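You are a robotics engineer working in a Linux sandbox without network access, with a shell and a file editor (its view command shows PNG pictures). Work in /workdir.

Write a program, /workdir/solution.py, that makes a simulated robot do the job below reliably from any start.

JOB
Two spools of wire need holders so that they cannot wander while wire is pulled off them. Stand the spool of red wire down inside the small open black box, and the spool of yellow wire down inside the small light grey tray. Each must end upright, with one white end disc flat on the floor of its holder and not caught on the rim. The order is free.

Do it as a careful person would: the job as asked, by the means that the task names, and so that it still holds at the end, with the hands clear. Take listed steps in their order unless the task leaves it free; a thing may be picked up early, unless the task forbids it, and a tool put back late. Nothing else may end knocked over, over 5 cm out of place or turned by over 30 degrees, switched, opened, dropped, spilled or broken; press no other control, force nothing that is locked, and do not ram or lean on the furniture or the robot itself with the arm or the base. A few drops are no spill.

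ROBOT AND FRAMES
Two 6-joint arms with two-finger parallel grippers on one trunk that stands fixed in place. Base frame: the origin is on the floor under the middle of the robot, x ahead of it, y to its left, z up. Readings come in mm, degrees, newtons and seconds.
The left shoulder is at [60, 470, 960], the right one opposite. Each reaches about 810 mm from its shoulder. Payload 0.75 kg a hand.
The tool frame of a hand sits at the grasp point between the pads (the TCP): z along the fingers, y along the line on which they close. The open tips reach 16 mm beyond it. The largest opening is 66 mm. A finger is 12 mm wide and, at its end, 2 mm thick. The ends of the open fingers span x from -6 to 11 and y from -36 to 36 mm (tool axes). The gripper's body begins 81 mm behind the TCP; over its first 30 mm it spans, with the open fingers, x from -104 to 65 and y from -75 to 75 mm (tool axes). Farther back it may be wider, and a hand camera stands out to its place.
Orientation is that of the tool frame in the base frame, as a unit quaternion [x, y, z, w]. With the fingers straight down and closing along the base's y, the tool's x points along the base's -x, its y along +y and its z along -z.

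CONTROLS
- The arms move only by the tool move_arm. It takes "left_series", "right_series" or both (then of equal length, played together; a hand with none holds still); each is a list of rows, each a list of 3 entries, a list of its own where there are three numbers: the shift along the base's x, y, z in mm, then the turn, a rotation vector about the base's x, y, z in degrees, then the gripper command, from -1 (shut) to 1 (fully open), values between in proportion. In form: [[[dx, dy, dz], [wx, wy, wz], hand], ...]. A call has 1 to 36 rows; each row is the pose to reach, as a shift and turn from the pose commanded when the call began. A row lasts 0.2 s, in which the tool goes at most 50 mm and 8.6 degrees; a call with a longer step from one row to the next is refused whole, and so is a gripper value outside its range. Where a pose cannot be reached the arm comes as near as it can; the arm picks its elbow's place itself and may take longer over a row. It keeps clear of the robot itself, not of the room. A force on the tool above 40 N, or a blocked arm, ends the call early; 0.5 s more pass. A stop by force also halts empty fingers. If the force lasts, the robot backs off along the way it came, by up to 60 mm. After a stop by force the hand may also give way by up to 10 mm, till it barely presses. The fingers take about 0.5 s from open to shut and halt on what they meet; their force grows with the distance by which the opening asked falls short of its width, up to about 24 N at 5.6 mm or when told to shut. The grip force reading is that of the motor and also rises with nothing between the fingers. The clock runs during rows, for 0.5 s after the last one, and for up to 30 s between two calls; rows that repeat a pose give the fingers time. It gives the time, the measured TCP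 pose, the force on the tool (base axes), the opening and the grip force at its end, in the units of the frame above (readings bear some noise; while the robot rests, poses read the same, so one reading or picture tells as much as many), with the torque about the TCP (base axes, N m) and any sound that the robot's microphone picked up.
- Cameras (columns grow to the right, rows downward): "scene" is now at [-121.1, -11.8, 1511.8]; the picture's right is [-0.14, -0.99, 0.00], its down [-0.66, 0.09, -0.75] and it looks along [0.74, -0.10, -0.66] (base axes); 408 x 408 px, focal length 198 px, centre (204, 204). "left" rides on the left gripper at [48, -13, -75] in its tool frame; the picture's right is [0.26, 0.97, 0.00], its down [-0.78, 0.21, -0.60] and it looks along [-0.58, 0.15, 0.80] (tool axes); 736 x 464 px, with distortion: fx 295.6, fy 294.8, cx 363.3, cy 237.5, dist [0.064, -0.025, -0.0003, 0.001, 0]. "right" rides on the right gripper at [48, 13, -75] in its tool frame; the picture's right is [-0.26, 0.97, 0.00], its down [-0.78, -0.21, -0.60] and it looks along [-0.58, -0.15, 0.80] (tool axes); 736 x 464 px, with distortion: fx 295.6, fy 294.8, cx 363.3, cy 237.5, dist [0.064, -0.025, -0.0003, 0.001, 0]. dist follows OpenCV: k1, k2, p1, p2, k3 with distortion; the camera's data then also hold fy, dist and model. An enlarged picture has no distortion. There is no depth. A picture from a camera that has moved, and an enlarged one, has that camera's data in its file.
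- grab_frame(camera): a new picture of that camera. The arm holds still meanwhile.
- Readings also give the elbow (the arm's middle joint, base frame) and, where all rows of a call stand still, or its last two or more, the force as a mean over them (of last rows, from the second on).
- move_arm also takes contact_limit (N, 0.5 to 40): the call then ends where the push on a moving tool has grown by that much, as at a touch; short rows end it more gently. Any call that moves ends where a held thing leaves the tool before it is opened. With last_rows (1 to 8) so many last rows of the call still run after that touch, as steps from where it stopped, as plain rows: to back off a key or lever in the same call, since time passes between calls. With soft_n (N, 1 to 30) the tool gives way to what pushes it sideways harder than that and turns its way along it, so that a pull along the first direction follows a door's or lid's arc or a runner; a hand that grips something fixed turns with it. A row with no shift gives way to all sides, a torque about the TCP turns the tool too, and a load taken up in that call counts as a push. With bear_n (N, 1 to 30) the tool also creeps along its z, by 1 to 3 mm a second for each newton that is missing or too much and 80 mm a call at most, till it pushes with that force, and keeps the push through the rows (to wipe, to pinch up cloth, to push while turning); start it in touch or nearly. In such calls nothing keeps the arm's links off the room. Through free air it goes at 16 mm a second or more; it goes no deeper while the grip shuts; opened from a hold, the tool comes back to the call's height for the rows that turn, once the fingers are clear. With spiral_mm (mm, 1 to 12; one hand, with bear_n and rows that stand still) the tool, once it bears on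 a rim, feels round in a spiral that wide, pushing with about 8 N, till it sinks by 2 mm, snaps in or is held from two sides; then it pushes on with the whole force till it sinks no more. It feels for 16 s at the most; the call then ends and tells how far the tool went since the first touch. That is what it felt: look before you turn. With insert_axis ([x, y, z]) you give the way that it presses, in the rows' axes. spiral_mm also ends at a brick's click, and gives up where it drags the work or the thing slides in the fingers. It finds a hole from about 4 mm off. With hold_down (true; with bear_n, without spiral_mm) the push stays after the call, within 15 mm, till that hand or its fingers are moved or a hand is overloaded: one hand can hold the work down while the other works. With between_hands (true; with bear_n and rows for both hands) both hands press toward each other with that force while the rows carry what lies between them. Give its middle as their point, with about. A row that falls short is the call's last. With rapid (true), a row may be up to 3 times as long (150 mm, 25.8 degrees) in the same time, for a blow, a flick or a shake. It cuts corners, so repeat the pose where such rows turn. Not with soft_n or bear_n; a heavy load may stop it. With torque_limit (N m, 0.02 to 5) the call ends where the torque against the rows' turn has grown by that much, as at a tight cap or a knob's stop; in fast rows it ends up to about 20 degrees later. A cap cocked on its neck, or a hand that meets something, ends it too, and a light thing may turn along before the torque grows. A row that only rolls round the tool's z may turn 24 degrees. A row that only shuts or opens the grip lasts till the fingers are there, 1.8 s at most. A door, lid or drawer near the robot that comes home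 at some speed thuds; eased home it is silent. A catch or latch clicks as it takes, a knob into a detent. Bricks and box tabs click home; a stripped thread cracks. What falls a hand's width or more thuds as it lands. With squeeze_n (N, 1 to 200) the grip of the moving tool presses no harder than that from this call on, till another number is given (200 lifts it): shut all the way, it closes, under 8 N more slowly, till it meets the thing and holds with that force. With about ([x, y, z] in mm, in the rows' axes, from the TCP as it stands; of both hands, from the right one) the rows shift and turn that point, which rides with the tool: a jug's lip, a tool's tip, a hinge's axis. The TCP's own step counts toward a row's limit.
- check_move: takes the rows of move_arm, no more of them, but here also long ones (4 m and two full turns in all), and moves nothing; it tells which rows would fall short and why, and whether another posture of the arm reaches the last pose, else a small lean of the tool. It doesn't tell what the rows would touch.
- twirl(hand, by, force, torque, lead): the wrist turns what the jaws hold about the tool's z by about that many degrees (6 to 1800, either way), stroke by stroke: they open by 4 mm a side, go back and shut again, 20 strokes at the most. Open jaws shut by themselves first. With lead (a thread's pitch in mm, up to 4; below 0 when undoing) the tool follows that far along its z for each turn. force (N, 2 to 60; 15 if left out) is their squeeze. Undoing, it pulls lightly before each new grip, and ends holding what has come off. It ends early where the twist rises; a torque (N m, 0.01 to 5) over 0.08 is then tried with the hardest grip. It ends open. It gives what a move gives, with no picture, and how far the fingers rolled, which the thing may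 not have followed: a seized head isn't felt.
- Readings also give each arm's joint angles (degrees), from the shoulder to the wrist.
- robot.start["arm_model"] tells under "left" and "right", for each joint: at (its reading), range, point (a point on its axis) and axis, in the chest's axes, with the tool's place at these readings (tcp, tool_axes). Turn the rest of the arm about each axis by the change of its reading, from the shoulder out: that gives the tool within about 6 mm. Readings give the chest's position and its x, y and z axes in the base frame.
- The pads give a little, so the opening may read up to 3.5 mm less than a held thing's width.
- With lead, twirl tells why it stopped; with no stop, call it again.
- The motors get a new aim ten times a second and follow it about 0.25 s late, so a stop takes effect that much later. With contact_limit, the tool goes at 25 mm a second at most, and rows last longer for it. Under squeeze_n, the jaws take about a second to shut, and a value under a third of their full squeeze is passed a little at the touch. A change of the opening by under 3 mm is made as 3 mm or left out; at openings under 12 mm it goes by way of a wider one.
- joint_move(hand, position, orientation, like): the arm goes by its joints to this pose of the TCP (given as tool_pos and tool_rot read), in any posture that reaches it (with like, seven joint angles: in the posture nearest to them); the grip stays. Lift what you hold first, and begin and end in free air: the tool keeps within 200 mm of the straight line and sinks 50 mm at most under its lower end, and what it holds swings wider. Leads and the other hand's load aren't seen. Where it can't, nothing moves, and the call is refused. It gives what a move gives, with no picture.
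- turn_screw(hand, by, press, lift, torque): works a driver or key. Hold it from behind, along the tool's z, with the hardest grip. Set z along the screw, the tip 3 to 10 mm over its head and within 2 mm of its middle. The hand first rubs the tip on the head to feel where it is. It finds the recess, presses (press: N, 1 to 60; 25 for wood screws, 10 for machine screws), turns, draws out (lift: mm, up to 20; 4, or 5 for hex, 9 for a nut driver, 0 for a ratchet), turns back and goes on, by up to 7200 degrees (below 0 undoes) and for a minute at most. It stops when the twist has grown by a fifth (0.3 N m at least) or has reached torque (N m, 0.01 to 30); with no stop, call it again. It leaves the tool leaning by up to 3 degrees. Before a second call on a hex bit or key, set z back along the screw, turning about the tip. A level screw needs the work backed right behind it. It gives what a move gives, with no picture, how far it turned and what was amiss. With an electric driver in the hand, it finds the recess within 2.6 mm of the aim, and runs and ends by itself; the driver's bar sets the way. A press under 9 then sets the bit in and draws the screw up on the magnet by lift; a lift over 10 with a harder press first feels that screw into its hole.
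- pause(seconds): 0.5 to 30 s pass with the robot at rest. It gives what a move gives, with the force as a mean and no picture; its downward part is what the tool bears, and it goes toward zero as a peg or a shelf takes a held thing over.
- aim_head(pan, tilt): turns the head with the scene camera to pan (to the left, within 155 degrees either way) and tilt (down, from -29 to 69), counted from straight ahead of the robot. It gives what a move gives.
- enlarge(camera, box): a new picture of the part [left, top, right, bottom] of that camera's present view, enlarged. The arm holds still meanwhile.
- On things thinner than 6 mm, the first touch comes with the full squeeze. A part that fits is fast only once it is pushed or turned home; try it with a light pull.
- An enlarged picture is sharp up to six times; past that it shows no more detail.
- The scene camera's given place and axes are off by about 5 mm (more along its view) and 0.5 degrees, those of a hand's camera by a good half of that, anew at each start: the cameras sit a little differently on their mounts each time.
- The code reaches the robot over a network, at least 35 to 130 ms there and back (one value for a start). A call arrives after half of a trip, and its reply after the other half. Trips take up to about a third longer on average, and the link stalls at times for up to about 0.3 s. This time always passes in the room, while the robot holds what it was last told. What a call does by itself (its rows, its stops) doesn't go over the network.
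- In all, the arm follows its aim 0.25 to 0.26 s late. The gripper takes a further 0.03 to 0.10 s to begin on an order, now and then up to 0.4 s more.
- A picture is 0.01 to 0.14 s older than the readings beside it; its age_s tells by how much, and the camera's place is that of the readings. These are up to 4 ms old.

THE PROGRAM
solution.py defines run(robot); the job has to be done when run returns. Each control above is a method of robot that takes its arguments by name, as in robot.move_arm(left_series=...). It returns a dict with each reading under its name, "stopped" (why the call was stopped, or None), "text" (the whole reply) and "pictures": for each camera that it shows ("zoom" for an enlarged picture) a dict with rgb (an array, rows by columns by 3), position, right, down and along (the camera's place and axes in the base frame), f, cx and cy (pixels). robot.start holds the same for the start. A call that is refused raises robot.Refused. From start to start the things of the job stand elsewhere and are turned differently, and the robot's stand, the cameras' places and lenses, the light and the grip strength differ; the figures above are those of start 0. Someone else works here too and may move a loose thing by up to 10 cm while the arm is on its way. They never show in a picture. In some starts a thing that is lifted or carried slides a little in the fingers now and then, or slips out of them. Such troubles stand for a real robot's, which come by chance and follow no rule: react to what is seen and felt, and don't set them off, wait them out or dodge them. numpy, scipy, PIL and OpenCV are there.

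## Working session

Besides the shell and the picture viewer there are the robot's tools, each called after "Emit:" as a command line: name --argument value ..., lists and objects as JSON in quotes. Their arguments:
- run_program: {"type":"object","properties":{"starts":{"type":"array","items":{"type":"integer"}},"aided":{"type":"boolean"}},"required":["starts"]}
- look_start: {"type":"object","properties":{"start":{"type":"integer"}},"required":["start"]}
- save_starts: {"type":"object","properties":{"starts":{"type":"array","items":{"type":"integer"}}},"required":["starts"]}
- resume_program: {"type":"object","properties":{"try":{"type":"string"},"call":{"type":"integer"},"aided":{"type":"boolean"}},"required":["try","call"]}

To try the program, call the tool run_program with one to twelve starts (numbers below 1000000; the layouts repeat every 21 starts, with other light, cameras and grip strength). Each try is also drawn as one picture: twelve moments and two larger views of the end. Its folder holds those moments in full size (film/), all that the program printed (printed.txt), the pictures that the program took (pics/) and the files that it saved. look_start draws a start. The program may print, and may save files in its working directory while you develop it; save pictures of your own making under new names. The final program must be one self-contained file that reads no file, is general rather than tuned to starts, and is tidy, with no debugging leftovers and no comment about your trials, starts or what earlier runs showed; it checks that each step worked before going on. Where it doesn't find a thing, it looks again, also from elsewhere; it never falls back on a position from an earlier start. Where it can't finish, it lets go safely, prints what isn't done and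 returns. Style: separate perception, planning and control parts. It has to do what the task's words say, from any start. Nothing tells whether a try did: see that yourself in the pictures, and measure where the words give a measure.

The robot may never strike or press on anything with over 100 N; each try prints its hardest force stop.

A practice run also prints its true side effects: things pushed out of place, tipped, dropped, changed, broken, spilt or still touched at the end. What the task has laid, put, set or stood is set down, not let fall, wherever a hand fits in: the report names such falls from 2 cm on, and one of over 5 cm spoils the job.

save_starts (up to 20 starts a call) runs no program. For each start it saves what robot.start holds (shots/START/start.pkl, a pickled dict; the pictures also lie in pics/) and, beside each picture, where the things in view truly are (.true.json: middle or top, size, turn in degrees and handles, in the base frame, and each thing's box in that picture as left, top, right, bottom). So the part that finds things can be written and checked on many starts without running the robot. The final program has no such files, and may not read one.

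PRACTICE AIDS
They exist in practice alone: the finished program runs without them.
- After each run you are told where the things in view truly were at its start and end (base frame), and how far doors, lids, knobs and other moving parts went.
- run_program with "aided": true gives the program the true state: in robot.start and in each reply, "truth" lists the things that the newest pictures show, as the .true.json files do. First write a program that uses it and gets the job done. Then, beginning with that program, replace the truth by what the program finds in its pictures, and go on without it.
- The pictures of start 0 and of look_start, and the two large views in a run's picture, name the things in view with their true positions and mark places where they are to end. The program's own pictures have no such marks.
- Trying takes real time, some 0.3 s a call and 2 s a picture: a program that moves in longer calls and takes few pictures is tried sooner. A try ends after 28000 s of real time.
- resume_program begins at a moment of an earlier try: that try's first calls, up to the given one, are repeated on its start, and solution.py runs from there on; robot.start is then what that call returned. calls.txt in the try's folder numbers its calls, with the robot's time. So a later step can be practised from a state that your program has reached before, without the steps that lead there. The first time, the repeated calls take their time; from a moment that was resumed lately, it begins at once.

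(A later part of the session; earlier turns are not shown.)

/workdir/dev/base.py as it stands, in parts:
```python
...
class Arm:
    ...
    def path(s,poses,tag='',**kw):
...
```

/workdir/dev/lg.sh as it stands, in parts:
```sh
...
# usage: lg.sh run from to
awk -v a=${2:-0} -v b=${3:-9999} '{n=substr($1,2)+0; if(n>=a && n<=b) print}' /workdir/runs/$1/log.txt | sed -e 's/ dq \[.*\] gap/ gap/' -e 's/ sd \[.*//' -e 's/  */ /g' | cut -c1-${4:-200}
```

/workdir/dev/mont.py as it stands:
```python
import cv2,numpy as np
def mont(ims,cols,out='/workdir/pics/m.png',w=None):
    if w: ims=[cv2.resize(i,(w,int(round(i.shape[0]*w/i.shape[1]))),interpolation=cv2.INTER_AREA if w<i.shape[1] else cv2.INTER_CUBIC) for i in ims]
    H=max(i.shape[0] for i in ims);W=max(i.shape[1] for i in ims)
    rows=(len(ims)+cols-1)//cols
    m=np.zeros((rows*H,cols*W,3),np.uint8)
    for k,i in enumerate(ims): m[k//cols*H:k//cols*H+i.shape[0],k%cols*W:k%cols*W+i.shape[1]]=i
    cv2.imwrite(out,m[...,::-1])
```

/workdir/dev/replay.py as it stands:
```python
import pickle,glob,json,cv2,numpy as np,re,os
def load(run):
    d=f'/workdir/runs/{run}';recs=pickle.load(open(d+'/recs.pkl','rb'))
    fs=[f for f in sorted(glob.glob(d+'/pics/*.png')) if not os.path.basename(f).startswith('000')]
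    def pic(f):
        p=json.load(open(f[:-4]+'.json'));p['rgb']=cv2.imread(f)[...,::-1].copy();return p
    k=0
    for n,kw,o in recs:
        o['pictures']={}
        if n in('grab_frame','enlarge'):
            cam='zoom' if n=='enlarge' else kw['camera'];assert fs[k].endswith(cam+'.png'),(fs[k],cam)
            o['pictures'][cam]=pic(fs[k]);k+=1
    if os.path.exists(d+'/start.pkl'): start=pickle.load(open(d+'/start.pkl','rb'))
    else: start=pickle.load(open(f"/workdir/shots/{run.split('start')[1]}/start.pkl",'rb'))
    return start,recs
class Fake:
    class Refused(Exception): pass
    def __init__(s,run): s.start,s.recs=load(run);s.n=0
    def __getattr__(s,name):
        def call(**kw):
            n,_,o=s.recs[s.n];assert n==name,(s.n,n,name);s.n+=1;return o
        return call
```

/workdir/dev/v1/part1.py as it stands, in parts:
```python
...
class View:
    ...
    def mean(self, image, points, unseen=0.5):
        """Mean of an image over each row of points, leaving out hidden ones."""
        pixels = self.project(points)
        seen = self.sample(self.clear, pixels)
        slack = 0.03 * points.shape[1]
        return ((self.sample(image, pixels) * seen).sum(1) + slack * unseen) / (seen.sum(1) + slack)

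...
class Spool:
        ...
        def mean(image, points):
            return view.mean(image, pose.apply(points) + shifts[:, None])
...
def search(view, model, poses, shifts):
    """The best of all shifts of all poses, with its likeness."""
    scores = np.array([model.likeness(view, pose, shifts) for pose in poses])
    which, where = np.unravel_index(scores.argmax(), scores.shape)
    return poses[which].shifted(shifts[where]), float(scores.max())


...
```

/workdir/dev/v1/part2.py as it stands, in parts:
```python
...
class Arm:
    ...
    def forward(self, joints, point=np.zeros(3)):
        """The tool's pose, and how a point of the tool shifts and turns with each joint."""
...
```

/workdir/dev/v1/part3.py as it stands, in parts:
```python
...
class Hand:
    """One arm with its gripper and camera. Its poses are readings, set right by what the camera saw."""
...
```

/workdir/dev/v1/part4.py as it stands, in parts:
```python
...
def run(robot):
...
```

```bash
cd /workdir/dev; cat > an3.py <<'E'
import sys;sys.path.insert(0,'/workdir/dev/v1')
import part4 as M,numpy as np,pickle
from replay import Fake
np.set_printoptions(suppress=True,linewidth=200,precision=2)
D=[]
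fo=M.Hand._follow
for s in [0,1,2,4,5,6,7,8,9,10]:
    r=Fake(f'008_start{s}')
    def follow(self,path,free):
        j0=self.joints;ok=fo(self,path,free)
        if ok and free:
            t,J=self.arm.forward(self.joints)
            w,Jw=self.arm.forward(self.joints,self.arm.wrist*0.6)
            D.append(dict(s=s,side=self.side,lead=self.command-self.joints,ways=self.ways.copy(),dq=self.joints-j0,q=self.joints,g=Jw[2],gt=J[2],load=self.grip<0,want=path[-1]-j0))
        return ok
    M.Hand._follow=follow
    M.run(r)
pickle.dump(D,open('fr008.pkl','wb'))
E
python3 an3.py >/dev/null; cat > an4.py <<'E'
import pickle,numpy as np
np.set_printoptions(suppress=True,linewidth=200,precision=3)
D=pickle.load(open('/workdir/dev/fr008.pkl','rb'))
print(len(D))
for j in range(6):
    R=[d for d in D if abs(d['dq'][j])>0.5 and np.sign(d['dq'][j])==d['ways'][j]]
    y=np.array([d['lead'][j] for d in R]);w=np.array([d['ways'][j] for d in R]);g=np.array([d['g'][j] for d in R]);l=np.array([d['load']*d['gt'][j] for d in R])
    big=np.array([abs(d['dq'][j])>12 for d in R])
    for name,X in [('w',[np.ones(len(R)),w]),('w,g,l',[np.ones(len(R)),w,g,l]),('w,g,l,wg',[np.ones(len(R)),w,g,l,w*np.abs(g)]),('+big',[np.ones(len(R)),w,g,l,w*np.abs(g),w*big])]:
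        X=np.array(X).T;c=np.linalg.lstsq(X,y,rcond=None)[0];print(j,len(R),name,c,'res %.3f'%(y-X@c).std(),'g range',g.min().round(1),g.max().round(1))
for s,side in [(0,'left'),(9,'left'),(10,'right')]:
  print(s,side)
  for d in [d for d in D if d['s']==s and d['side']==side][:17]: print(d['load'],d['dq'][[1,2,4]],'lead',d['lead'][[1,2,4]],'g',d['g'][[1,2,4]])
E
python3 an4.py; python3 - <<'E'
import pickle
s=pickle.load(open('/workdir/shots/0/start.pkl','rb'));print(s['arm_model']['left'])
E
```

```text
338
0 136 w [0.445 0.096] res 0.244 g range 0.0 0.0
0 136 w,g,l [0.445 0.096 0.    0.   ] res 0.244 g range 0.0 0.0
0 136 w,g,l,wg [0.445 0.096 0.    0.    0.   ] res 0.244 g range 0.0 0.0
0 136 +big [ 0.439  0.142  0.     0.     0.    -0.077] res 0.241 g range 0.0 0.0
1 269 w [-0.191  0.972] res 0.656 g range -10.7 -3.5
1 269 w,g,l [1.874 1.202 0.268 0.006] res 0.342 g range -10.7 -3.5
1 269 w,g,l,wg [1.422 0.658 0.212 0.018 0.066] res 0.331 g range -10.7 -3.5
1 269 +big [1.434 0.646 0.214 0.017 0.067 0.016] res 0.331 g range -10.7 -3.5
2 286 w [-0.429  0.563] res 0.691 g range -5.8 -3.4
2 286 w,g,l [-1.648  0.535 -0.279  0.096] res 0.650 g range -5.8 -3.4
2 286 w,g,l,wg [-1.541 -1.6   -0.251  0.09   0.444] res 0.615 g range -5.8 -3.4
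2 286 +big [-0.62  -0.864 -0.045  0.06   0.246  0.673] res 0.549 g range -5.8 -3.4
3 97 w [-1.027  0.034] res 0.513 g range -0.2 0.2
3 97 w,g,l [-1.076  0.046 -3.172  1.139] res 0.486 g range -0.2 0.2
3 97 w,g,l,wg [-1.072 -0.1   -2.371  0.556  2.582] res 0.468 g range -0.2 0.2
3 97 +big [-1.06  -0.097 -2.129  0.617  2.81  -0.928] res 0.450 g range -0.2 0.2
4 244 w [-0.25   0.128] res 0.518 g range -0.7 0.1
4 244 w,g,l [-0.29   0.136 -0.366  0.011] res 0.514 g range -0.7 0.1
4 244 w,g,l,wg [-0.288  0.087 -0.433  0.024  0.374] res 0.510 g range -0.7 0.1
4 244 +big [-0.29   0.082 -0.438  0.026  0.377  0.023] res 0.510 g range -0.7 0.1
5 163 w [1.001 0.154] res 0.622 g range -0.0 0.0
5 163 w,g,l [   0.934    0.149 1974.748 -760.853] res 0.566 g range -0.0 0.0
5 163 w,g,l,wg [   0.94     0.204 1908.396 -618.105 -670.643] res 0.561 g range -0.0 0.0
5 163 +big [   0.945    0.186 1903.176 -604.181 -627.753    0.034] res 0.561 g range -0.0 0.0
0 left
False [-35.099  46.015 -12.137] lead [ 0.038  0.726 -0.995] g [-3.618 -5.209 -0.013]
False [ 52.727 -24.984 -40.865] lead [ 0.91  -1.285 -0.21 ] g [-7.716 -4.625 -0.329]
False [-2.376 -2.066  5.779] lead [-1.263 -1.145  0.094] g [-7.726 -4.818 -0.3  ]
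False [-50.426  26.935  35.016] lead [-0.199  0.849 -0.456] g [-3.624 -5.221 -0.023]
False [ 53.344 -27.037 -39.765] lead [ 0.842 -1.071 -0.438] g [-7.861 -4.728 -0.346]
False [ 2.279  3.504 -3.876] lead [ 1.056 -0.389  0.095] g [-7.681 -4.38  -0.289]
False [ 0.294 -0.783 -0.612] lead [ 0.847 -1.409  0.306] g [-7.757 -4.434 -0.314]
False [ 0.027 -0.382  0.735] lead [ 0.898 -1.435  0.305] g [-7.771 -4.446 -0.305]
False [ 2.515  1.294 -3.709] lead [ 1.163 -0.851  0.327] g [-7.726 -4.221 -0.3  ]
False [ 0.175 -0.511  0.21 ] lead [ 1.131 -1.625  0.464] g [-7.761 -4.244 -0.304]
False [ 0.044 -0.137  0.118] lead [ 1.196 -1.684  0.548] g [-7.77  -4.25  -0.302]
True [-4.783 -1.795  7.33 ] lead [-1.203 -1.459  0.428] g [-7.789 -4.607 -0.289]
True [ 26.365 -48.838  21.725] lead [ 1.17  -2.907  1.458] g [-10.19   -5.436  -0.311]
True [ 0.599  1.602 -0.292] lead [ 1.147 -1.793  1.031] g [-10.125  -5.346  -0.263]
True [ 0.574 -0.824 -0.706] lead [ 0.579 -2.163  0.552] g [-10.178  -5.375  -0.284]
True [ 0.703  0.08  -0.899] lead [ 0.671 -1.134  0.581] g [-10.191  -5.36   -0.287]
False [-3.159 -2.552  5.678] lead [-1.43  -2.214  0.907] g [-10.213  -5.438  -0.295]
9 left
False [-48.621  53.825  -6.236] lead [-0.286  1.357 -1.002] g [-3.641 -5.204 -0.005]
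False [ 52.395 -26.369 -24.249] lead [ 1.23  -1.148 -0.512] g [-7.45  -4.361  0.038]
False [ 3.555 -0.188 -3.416] lead [ 1.148 -0.933 -0.628] g [-7.541 -4.188  0.037]
False [ 2.371  1.845 -3.641] lead [ 1.465 -0.67  -0.247] g [-7.457 -3.935  0.051]
False [-1.862 -1.704  3.257] lead [-0.98  -1.052  0.085] g [-7.536 -4.146  0.043]
False [ 2.292  0.542 -2.695] lead [ 1.185 -0.233 -0.701] g [-7.534 -3.982  0.047]
False [-0.008  0.285 -0.497] lead [ 1.232 -0.449 -0.551] g [-7.523 -3.971  0.041]
False [ 0.035 -0.189  0.28 ] lead [ 1.193 -1.512  0.411] g [-7.531 -3.977  0.045]
False [ 0.073 -0.309  0.112] lead [ 1.142 -1.09  -0.191] g [-7.553 -3.994  0.042]
False [ 0.008 -0.013 -0.049] lead [ 1.18  -1.107 -0.061] g [-7.555 -3.996  0.04 ]
False [-0.269  0.126  0.066] lead [-1.04  -0.251 -0.099] g [-7.547 -4.006  0.038]
False [-2.213 -1.88   4.817] lead [-1.456 -1.144 -0.328] g [-7.547 -4.589  0.046]
False [-50.408  29.74   18.461] lead [-0.263  0.461 -0.542] g [-3.666 -5.204 -0.008]
False [ 53.435 -28.358 -22.068] lead [ 0.65  -0.966 -0.402] g [-7.557 -4.368  0.066]
False [ 1.597  2.682 -5.103] lead [ 0.957 -0.537 -0.413] g [-7.475 -4.168  0.045]
False [ 2.836  0.496 -3.345] lead [ 0.949 -0.408 -0.693] g [-7.491 -3.981  0.045]
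True [-4.396 -2.078  7.688] lead [-1.722 -1.017 -0.355] g [-7.492 -4.298  0.074]
10 right
False [-40.172  45.339  -6.304] lead [-0.257  1.102 -0.558] g [-3.64  -5.208 -0.011]
False [ 52.85  -25.539 -40.527] lead [ 0.601 -0.642 -0.52 ] g [-7.773 -4.654 -0.33 ]
False [ 1.599  3.402 -5.495] lead [ 0.413  0.373 -0.735] g [-7.631 -4.391 -0.341]
False [ 0.064 -0.721  0.498] lead [ 0.407 -0.679 -0.164] g [-7.677 -4.433 -0.345]
False [ 2.489  1.482 -4.597] lead [ 0.56   0.164 -0.504] g [-7.636 -4.211 -0.36 ]
False [-3.174 -2.581  6.638] lead [-1.611 -0.424 -0.123] g [-7.655 -4.816 -0.323]
False [-49.798  25.955  35.478] lead [-0.591  0.867 -0.208] g [-3.62  -5.239 -0.042]
False [ 52.313 -25.689 -39.406] lead [ 0.622 -0.435 -0.674] g [-7.742 -4.707 -0.35 ]
False [ 1.67   4.131 -5.614] lead [ 0.909 -0.004 -0.569] g [-7.549 -4.387 -0.345]
False [ 0.069 -0.145 -0.269] lead [ 0.901 -0.783 -0.736] g [-7.567 -4.399 -0.353]
False [ 2.566  1.291 -4.122] lead [ 1.28  -0.476 -0.407] g [-7.529 -4.173 -0.359]
False [ 0.446 -0.55   0.112] lead [ 1.05  -0.886  0.009] g [-7.568 -4.179 -0.359]
False [-3.414 -2.229  6.414] lead [-1.257 -0.776 -0.155] g [-7.609 -4.819 -0.324]
False [-49.122  24.615  36.036] lead [-0.307  1.193 -0.692] g [-3.635 -5.251 -0.047]
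False [ 52.144 -24.238 -40.137] lead [ 0.992 -0.613 -0.734] g [-7.694 -4.668 -0.341]
False [ 1.562  3.764 -5.194] lead [ 1.161  0.099 -0.94 ] g [-7.517 -4.373 -0.338]
False [ 0.105 -0.209 -0.586] lead [ 1.08  -0.674 -0.873] g [-7.548 -4.395 -0.354]
{'at': [50.04, 6.49, 0.0, 79.69, 0.07, 94.53, 50.0], 'range': [[-175.0, 175.0], [-104.0, 70.0], [0.0, 0.0], [2.0, 178.0], [-175.0, 175.0], [-105.0, 126.0], [-175.0, 175.0]], 'point': [[60.0, 470.0, -48.0], [60.0, 470.0, 0.0], [60.0, 470.0, 0.0], [119.8, 398.7, 291.3], [247.9, 245.7, 304.7], [312.0, 169.2, 311.3], [311.1, 170.1, 206.6]], 'axis': [[0.0, 0.0, -1.0], [0.7665, 0.6422, 0.0], [0.0, 0.0, 0.0], [0.7665, 0.6422, 0.0], [-0.6408, 0.7648, -0.0666], [0.7665, 0.6422, -0.0012], [0.0088, -0.0087, 0.9999]], 'slides': [False, False, False, False, False, False, False], 'tcp': [310.3, 170.9, 111.6], 'tool_axes': [[-1.0, 0.0, 0.0081], [0.0001, 1.0, 0.0087], [-0.0081, 0.0087, -0.9999]]}
```

```bash
cd /workdir/runs; for s in 0 1 2 4 5 6 7 8 9 10; do awk -v s=$s '/\] gap /{g=2;next} g>0 && /  move/{sub(/ dq.*/,""); gsub(/  +/," "); printf "%s %s   ", (g==2? "\n" s " lift":"carry"), $0; g--}' 008_start$s/log.txt | sed -e 's/\[[0-9]* [0-9.]*\] move//g'; done; echo; python3 -c "
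import cv2,json
print(cv2.imread('008_start1/pics/006_zoom.png').shape, open('008_start1/pics/006_zoom.json').read())"; ls 008_start1/pics | grep zoom.png
```

```text
(408, 408, 3) {"position": [-129.7, -0.0, 1496.8], "right": [-0.0004, -1.0, 0.0], "down": [-0.7872, 0.0003, -0.6167], "along": [0.6167, -0.0002, -0.7872], "f": 444.9, "cx": 205.5, "cy": 206.2, "age_s": 0.038}
006_zoom.png
015_zoom.png
039_zoom.png
072_zoom.png
```

```bash
cd /workdir/runs; python3 - <<'E'
import re
for s in [0,1,2,4,5,6,7,8,9,10]:
    L=open(f'008_start{s}/log.txt').read().split('\n');g=0
    for l in L:
        if re.search(r'\] gap ',l): g=2;out=f'{s}'
        elif g and '  move' in l:
            m=re.search(r'to (\[.*?\]) err (\[.*?\])',l);out+=' | '+re.sub(' +',' ',m[1]+' '+m[2]);g-=1
            if 'STOP' in l: g=0;out+=' STOP'
            if not g: print(out)
E
cd /workdir/dev; python3 - <<'E'
import cv2
from mont import mont
a=cv2.imread('/workdir/runs/008_start1/pics/039_zoom.png')[...,::-1]
b=cv2.imread('/workdir/runs/008_start1/pics/072_zoom.png')[...,::-1]
mont([a,b],2,w=800)
E
```

```text
(no output)
```

View /workdir/pics/m.png

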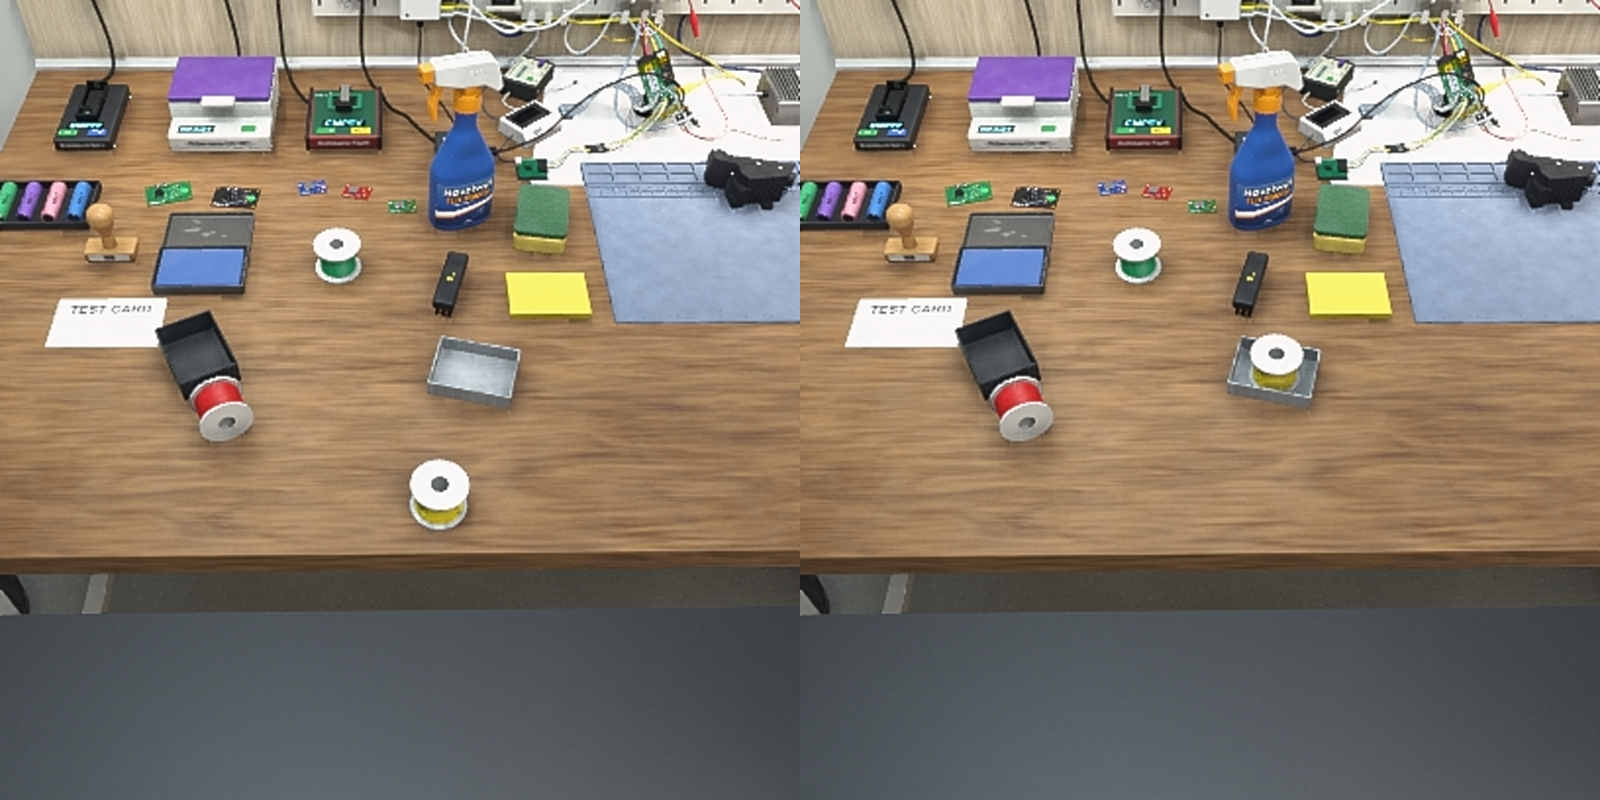

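```bash
cd /workdir/runs; python3 - <<'E'
import re
for s in [0,1,2,4,5,6,7,8,9,10]:
    L=open(f'008_start{s}/log.txt').read().split('\n');g=0
    for l in L:
        if re.match(r'\[[\d .]+\] gap ',l): g=2;out=f'{s}'
        elif g and '  move' in l:
            m=re.search(r'to (\[.*?\]) err (\[.*?\])',l);out+=' | '+re.sub(' +',' ',m[1]+' '+m[2]);g-=1
            if 'STOP' in l: g=0;out+=' STOP'
            if not g: print(out)
E
```

```text
0 | [472.1 238. 840.8] [-1.2 1.1 -7.6 0.3 0.7 -0.2] | [580.9 149.2 842.5] [-2.6 0.2 -6.3 0.2 0.1 0.4]
0 | [510.1 19.7 850. ] [-0.4 -0.4 -3.1 -0.2 0.4 0. ] | [ 540.9 -199.4 856.9] [2.1 3.6 3.9 0.4 0.1 0.8]
1 | [409.1 154.4 835.7] [ -2.2 0.9 -11.3 0.6 1. 0. ] | [499.4 219.1 848.5] [-6.6 -4.2 1.3 -0.2 0.1 -0.5] STOP
1 | [322.2 -41.3 833.1] [ -1.9 -2.3 -15.1 -1.3 0.9 0. ] | [485.6 -76.1 845.8] [-0.4 1.2 -2.3 -0.2 -0. -0. ]
2 | [287.1 216.3 845.9] [ 0.9 0.8 -3.3 0.2 0.3 0.4] | [472.5 95.5 838.5] [ -2.7 -0.1 -10.5 0.4 0.6 0.3]
2 | [266.9 -48.5 843.1] [ 0. -1.4 -9.3 -0.9 0.8 -0.1] | [462.4 -55.8 845.9] [-1.8 0. -6.1 0.1 0.2 -0.3]
4 | [361.2 159.8 849.5] [-1.4 -1.1 -0.7 0. 0.4 0. ] | [363.5 45.4 845.4] [-2.1 1.8 -4.7 0.2 0.3 0.3]
4 | [ 314.1 -175.1 848.7] [-1.1 0.5 -0.8 0. 0.5 0. ] | [442.4 -81.2 841.5] [-0.8 -1.4 -9.6 -0.5 0.3 -0.3]
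5 | [355.7 155.1 845. ] [ 1.5 -1.2 -2.5 -0. -0.1 0. ] STOP
5 | [349.8 154.1 844.6] [-2.2 -0.1 -5.6 0.7 0.7 0.2] | [516.6 128. 847.5] [-1.5 0.2 -2.3 0.7 0.3 0.4]
5 | [ 304.4 -141.9 841.7] [-2.7 0.9 -6.4 -0.6 0.7 -0. ] | [ 482.8 -144.8 846.8] [-0.3 1.6 -1.2 0. 0.1 -0.2]
6 | [331.3 37.2 843.4] [-0.5 1. -6.6 0.5 0.4 0.3] | [434.1 114.8 850.2] [-0.4 -0.8 0.6 0. 0.1 -0.1]
6 | [ 266. -113.4 842.8] [-1.1 -2. -5.5 -0.5 0.5 0. ] | [ 377.9 -198.5 846.3] [-1.7 0.1 -1.5 0.1 0.4 0.2]
7 | [453. 231.9 839. ] [-4.1 0.2 -9.1 0.4 1.2 -0.1] | [392.8 114.1 847.2] [-1.3 0.9 -0.6 0.1 -0.1 0.4]
7 | [ 339.8 -147.7 840.8] [-1. -0.9 -7.1 -0.7 0.8 -0.1] | [482.5 -94.3 840.6] [-2.5 0.3 -7.1 -0.6 0.3 0. ]
8 | [390.6 76.6 832.3] [ -3.8 1.6 -14.7 1.1 1.3 -0.1] | [547.6 172.4 842.5] [ 0.4 2.5 -4.2 -0. 0.5 0.4]
8 | [384.3 -71.6 837.3] [ -2.7 -1.8 -10.8 -0.9 1. 0.1] | [506.2 -34.6 845.7] [-2. -0.2 -2.1 -0. 0.2 -0.7]
9 | [353.5 155.5 850.2] [ 1.1 -0.7 1.4 -0.2 -0.3 -0. ] STOP
9 | [339.9 152.7 840.6] [-2.3 1. -8.5 0.8 0.9 -0.4] | [458.7 95.3 842.9] [-1.1 0.4 -5.7 0.6 0.3 0.5]
9 | [504.5 -73. 843. ] [-1.7 -0.2 -7.8 -0.8 0.9 -0. ] | [ 494.2 -171. 855.4] [-0.2 1.3 5.4 0.1 -0.2 0.4]
10 | [317.6 6.8 835.1] [ -1.5 0.5 -13.2 1.1 1. -0.1] | [387.3 50.9 845.4] [-111.2 -71.3 -2.9 1.5 0.7 -19.1] STOP
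10 | [334.5 22.2 835.3] [ -3.6 3.4 -12.9 1.3 0.6 -0. ] | [496. 122.7 847.1] [-1.3 -0.1 -0.2 0.1 -0.2 -0.2]
10 | [ 360.1 -112.7 837. ] [ -2. -0.9 -11.5 -0.5 0.8 0.2] STOP
10 | [ 360.1 -114.3 838.9] [ 0.1 0.3 -9.4 -0.7 0.4 0.6] STOP
10 | [ 355.9 -116.7 841.1] [-1.2 -1. -7.4 -0.5 0.5 -0.1] | [466.9 -20.3 839.5] [-2.3 -0.4 -8.9 -0.4 0.2 -0.2]
```

```bash
cd /workdir/dev; cat > an5.py <<'E'
import pickle,numpy as np
from scipy.optimize import minimize
np.set_printoptions(suppress=True,linewidth=200,precision=3)
D=pickle.load(open('/workdir/dev/fr008.pkl','rb'))
seqs={}
for d in D: seqs.setdefault((d['s'],d['side']),[]).append(d)
def run(j,p,use,out=None):
    band,bsd,ssd,noise,d0,d1,db,cg,cl,cb=p
    cg*=use[0];cl*=use[1];cb*=use[2]
    E=[]
    for seq in seqs.values():
        x=np.array([0,band]);P=np.diag([ssd**2,bsd**2])
        for d in seq:
            w=d['ways'][j];dist=np.abs(d['dq'][:3]).max()
            reach=-d['g'][1]/7.5
            P=P+np.diag([(d0+d1*min(dist/30,1))**2,db**2])
            h=np.array([1,w*(1+cb*(reach-1))]);ff=cg*(reach-0.7)+cl*d['load']
            e=d['lead'][j]-ff-h@x
            if abs(d['dq'][j])>0.05 and reach>0.6: E.append(e)
            k=P@h/(h@P@h+noise**2);x=x+k*e;P=P-np.outer(k,h@P)
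    return np.array(E)
B=[0.17,0.9,0.4,0.12,0.3,0.22];N=[0.05,0.08,0.17,0.1,0.2,0.12]
for j in range(6):
    p0=np.array([B[j],.25*B[j],B[j],N[j],.03*B[j],.3*B[j],.015*B[j],0,0,0])
    print(j,'now %.3f'%np.sqrt((run(j,p0,[0,0,0])**2).mean()))
    for use in ([0,0,0],[1,0,0],[1,1,0])+(([1,1,1],) if j==1 else ()):
        def f(q):
            p=q.copy();p[3]=N[j];return np.sqrt((run(j,p,use)**2).mean())
        r=minimize(f,p0+[0,0,0,0,0,0,0,.01,.01,.01],method='Powell',options=dict(maxiter=4,xtol=1e-2,ftol=1e-3))
        q=r.x;q[3]=N[j];q[1:7]=np.abs(q[1:7]);q[7:]*=use
        print('  ',use,'%.3f'%r.fun,q)
E
time python3 an5.py
```

```text
0 now 0.153
   [0, 0, 0] 0.135 [0.138 0.006 0.057 0.05  0.016 0.046 0.002 0.    0.    0.   ]
   [1, 0, 0] 0.135 [0.139 0.007 0.047 0.05  0.02  0.05  0.003 0.06  0.    0.   ]
   [1, 1, 0] 0.134 [ 0.134  0.007  0.047  0.05   0.018  0.047  0.001  0.082 -0.035  0.   ]
1 now 0.491
   [0, 0, 0] 0.434 [0.882 0.001 0.147 0.08  0.057 0.137 0.021 0.    0.    0.   ]
   [1, 0, 0] 0.271 [ 1.201  0.025  0.147  0.08   0.118  0.208  0.002 -1.882  0.     0.   ]
   [1, 1, 0] 0.267 [ 1.211  0.029  0.146  0.08   0.078  0.018  0.    -1.894 -0.088  0.   ]
   [1, 1, 1] 0.257 [ 1.089  0.17   0.141  0.08   1.58   0.679  0.013 -1.28  -0.217  0.611]
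2 now 0.620
   [0, 0, 0] 0.542 [0.773 0.067 0.    0.17  0.084 1.513 0.092 0.    0.    0.   ]
   [1, 0, 0] 0.405 [ 0.368  0.     0.     0.17   0.357  0.078  0.026 -2.137  0.     0.   ]
   [1, 1, 0] 0.405 [ 0.368  0.001  0.     0.17   0.356  0.079  0.026 -2.138  0.018  0.   ]
3 now 0.423
   [0, 0, 0] 0.321 [   0.062    0.001 1441.817    0.1      2.063    2.295    0.       0.       0.       0.   ]
   [1, 0, 0] 0.264 [    0.068     0.024 96408.674     0.1       0.071     1.436     0.       -0.746     0.        0.   ]
   [1, 1, 0] 0.265 [    0.065     0.003 11584.73      0.1       0.202     2.728     0.008    -0.74      0.005     0.   ]
4 now 0.427
   [0, 0, 0] 0.360 [0.214 0.049 0.    0.2   0.134 0.    0.    0.    0.    0.   ]
   [1, 0, 0] 0.336 [0.185 0.059 0.742 0.2   0.163 0.034 0.001 1.134 0.    0.   ]
   [1, 1, 0] 0.335 [ 0.186  0.054  1.087  0.2    0.152  0.002  0.     1.164 -0.041  0.   ]
5 now 0.391
   [0, 0, 0] 0.347 [   0.127    0.008 9352.627    0.12     2.351    3.652    0.098    0.       0.       0.   ]
   [1, 0, 0] 0.346 [    0.127     0.006 41785.519     0.12      2.349     3.615     0.096     0.079     0.        0.   ]
   [1, 1, 0] 0.346 [  0.127   0.002 264.406   0.12    2.4     3.615   0.094   0.082  -0.005   0.   ]
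real	0m27.172s
user	0m27.046s
sys	0m0.067s
```

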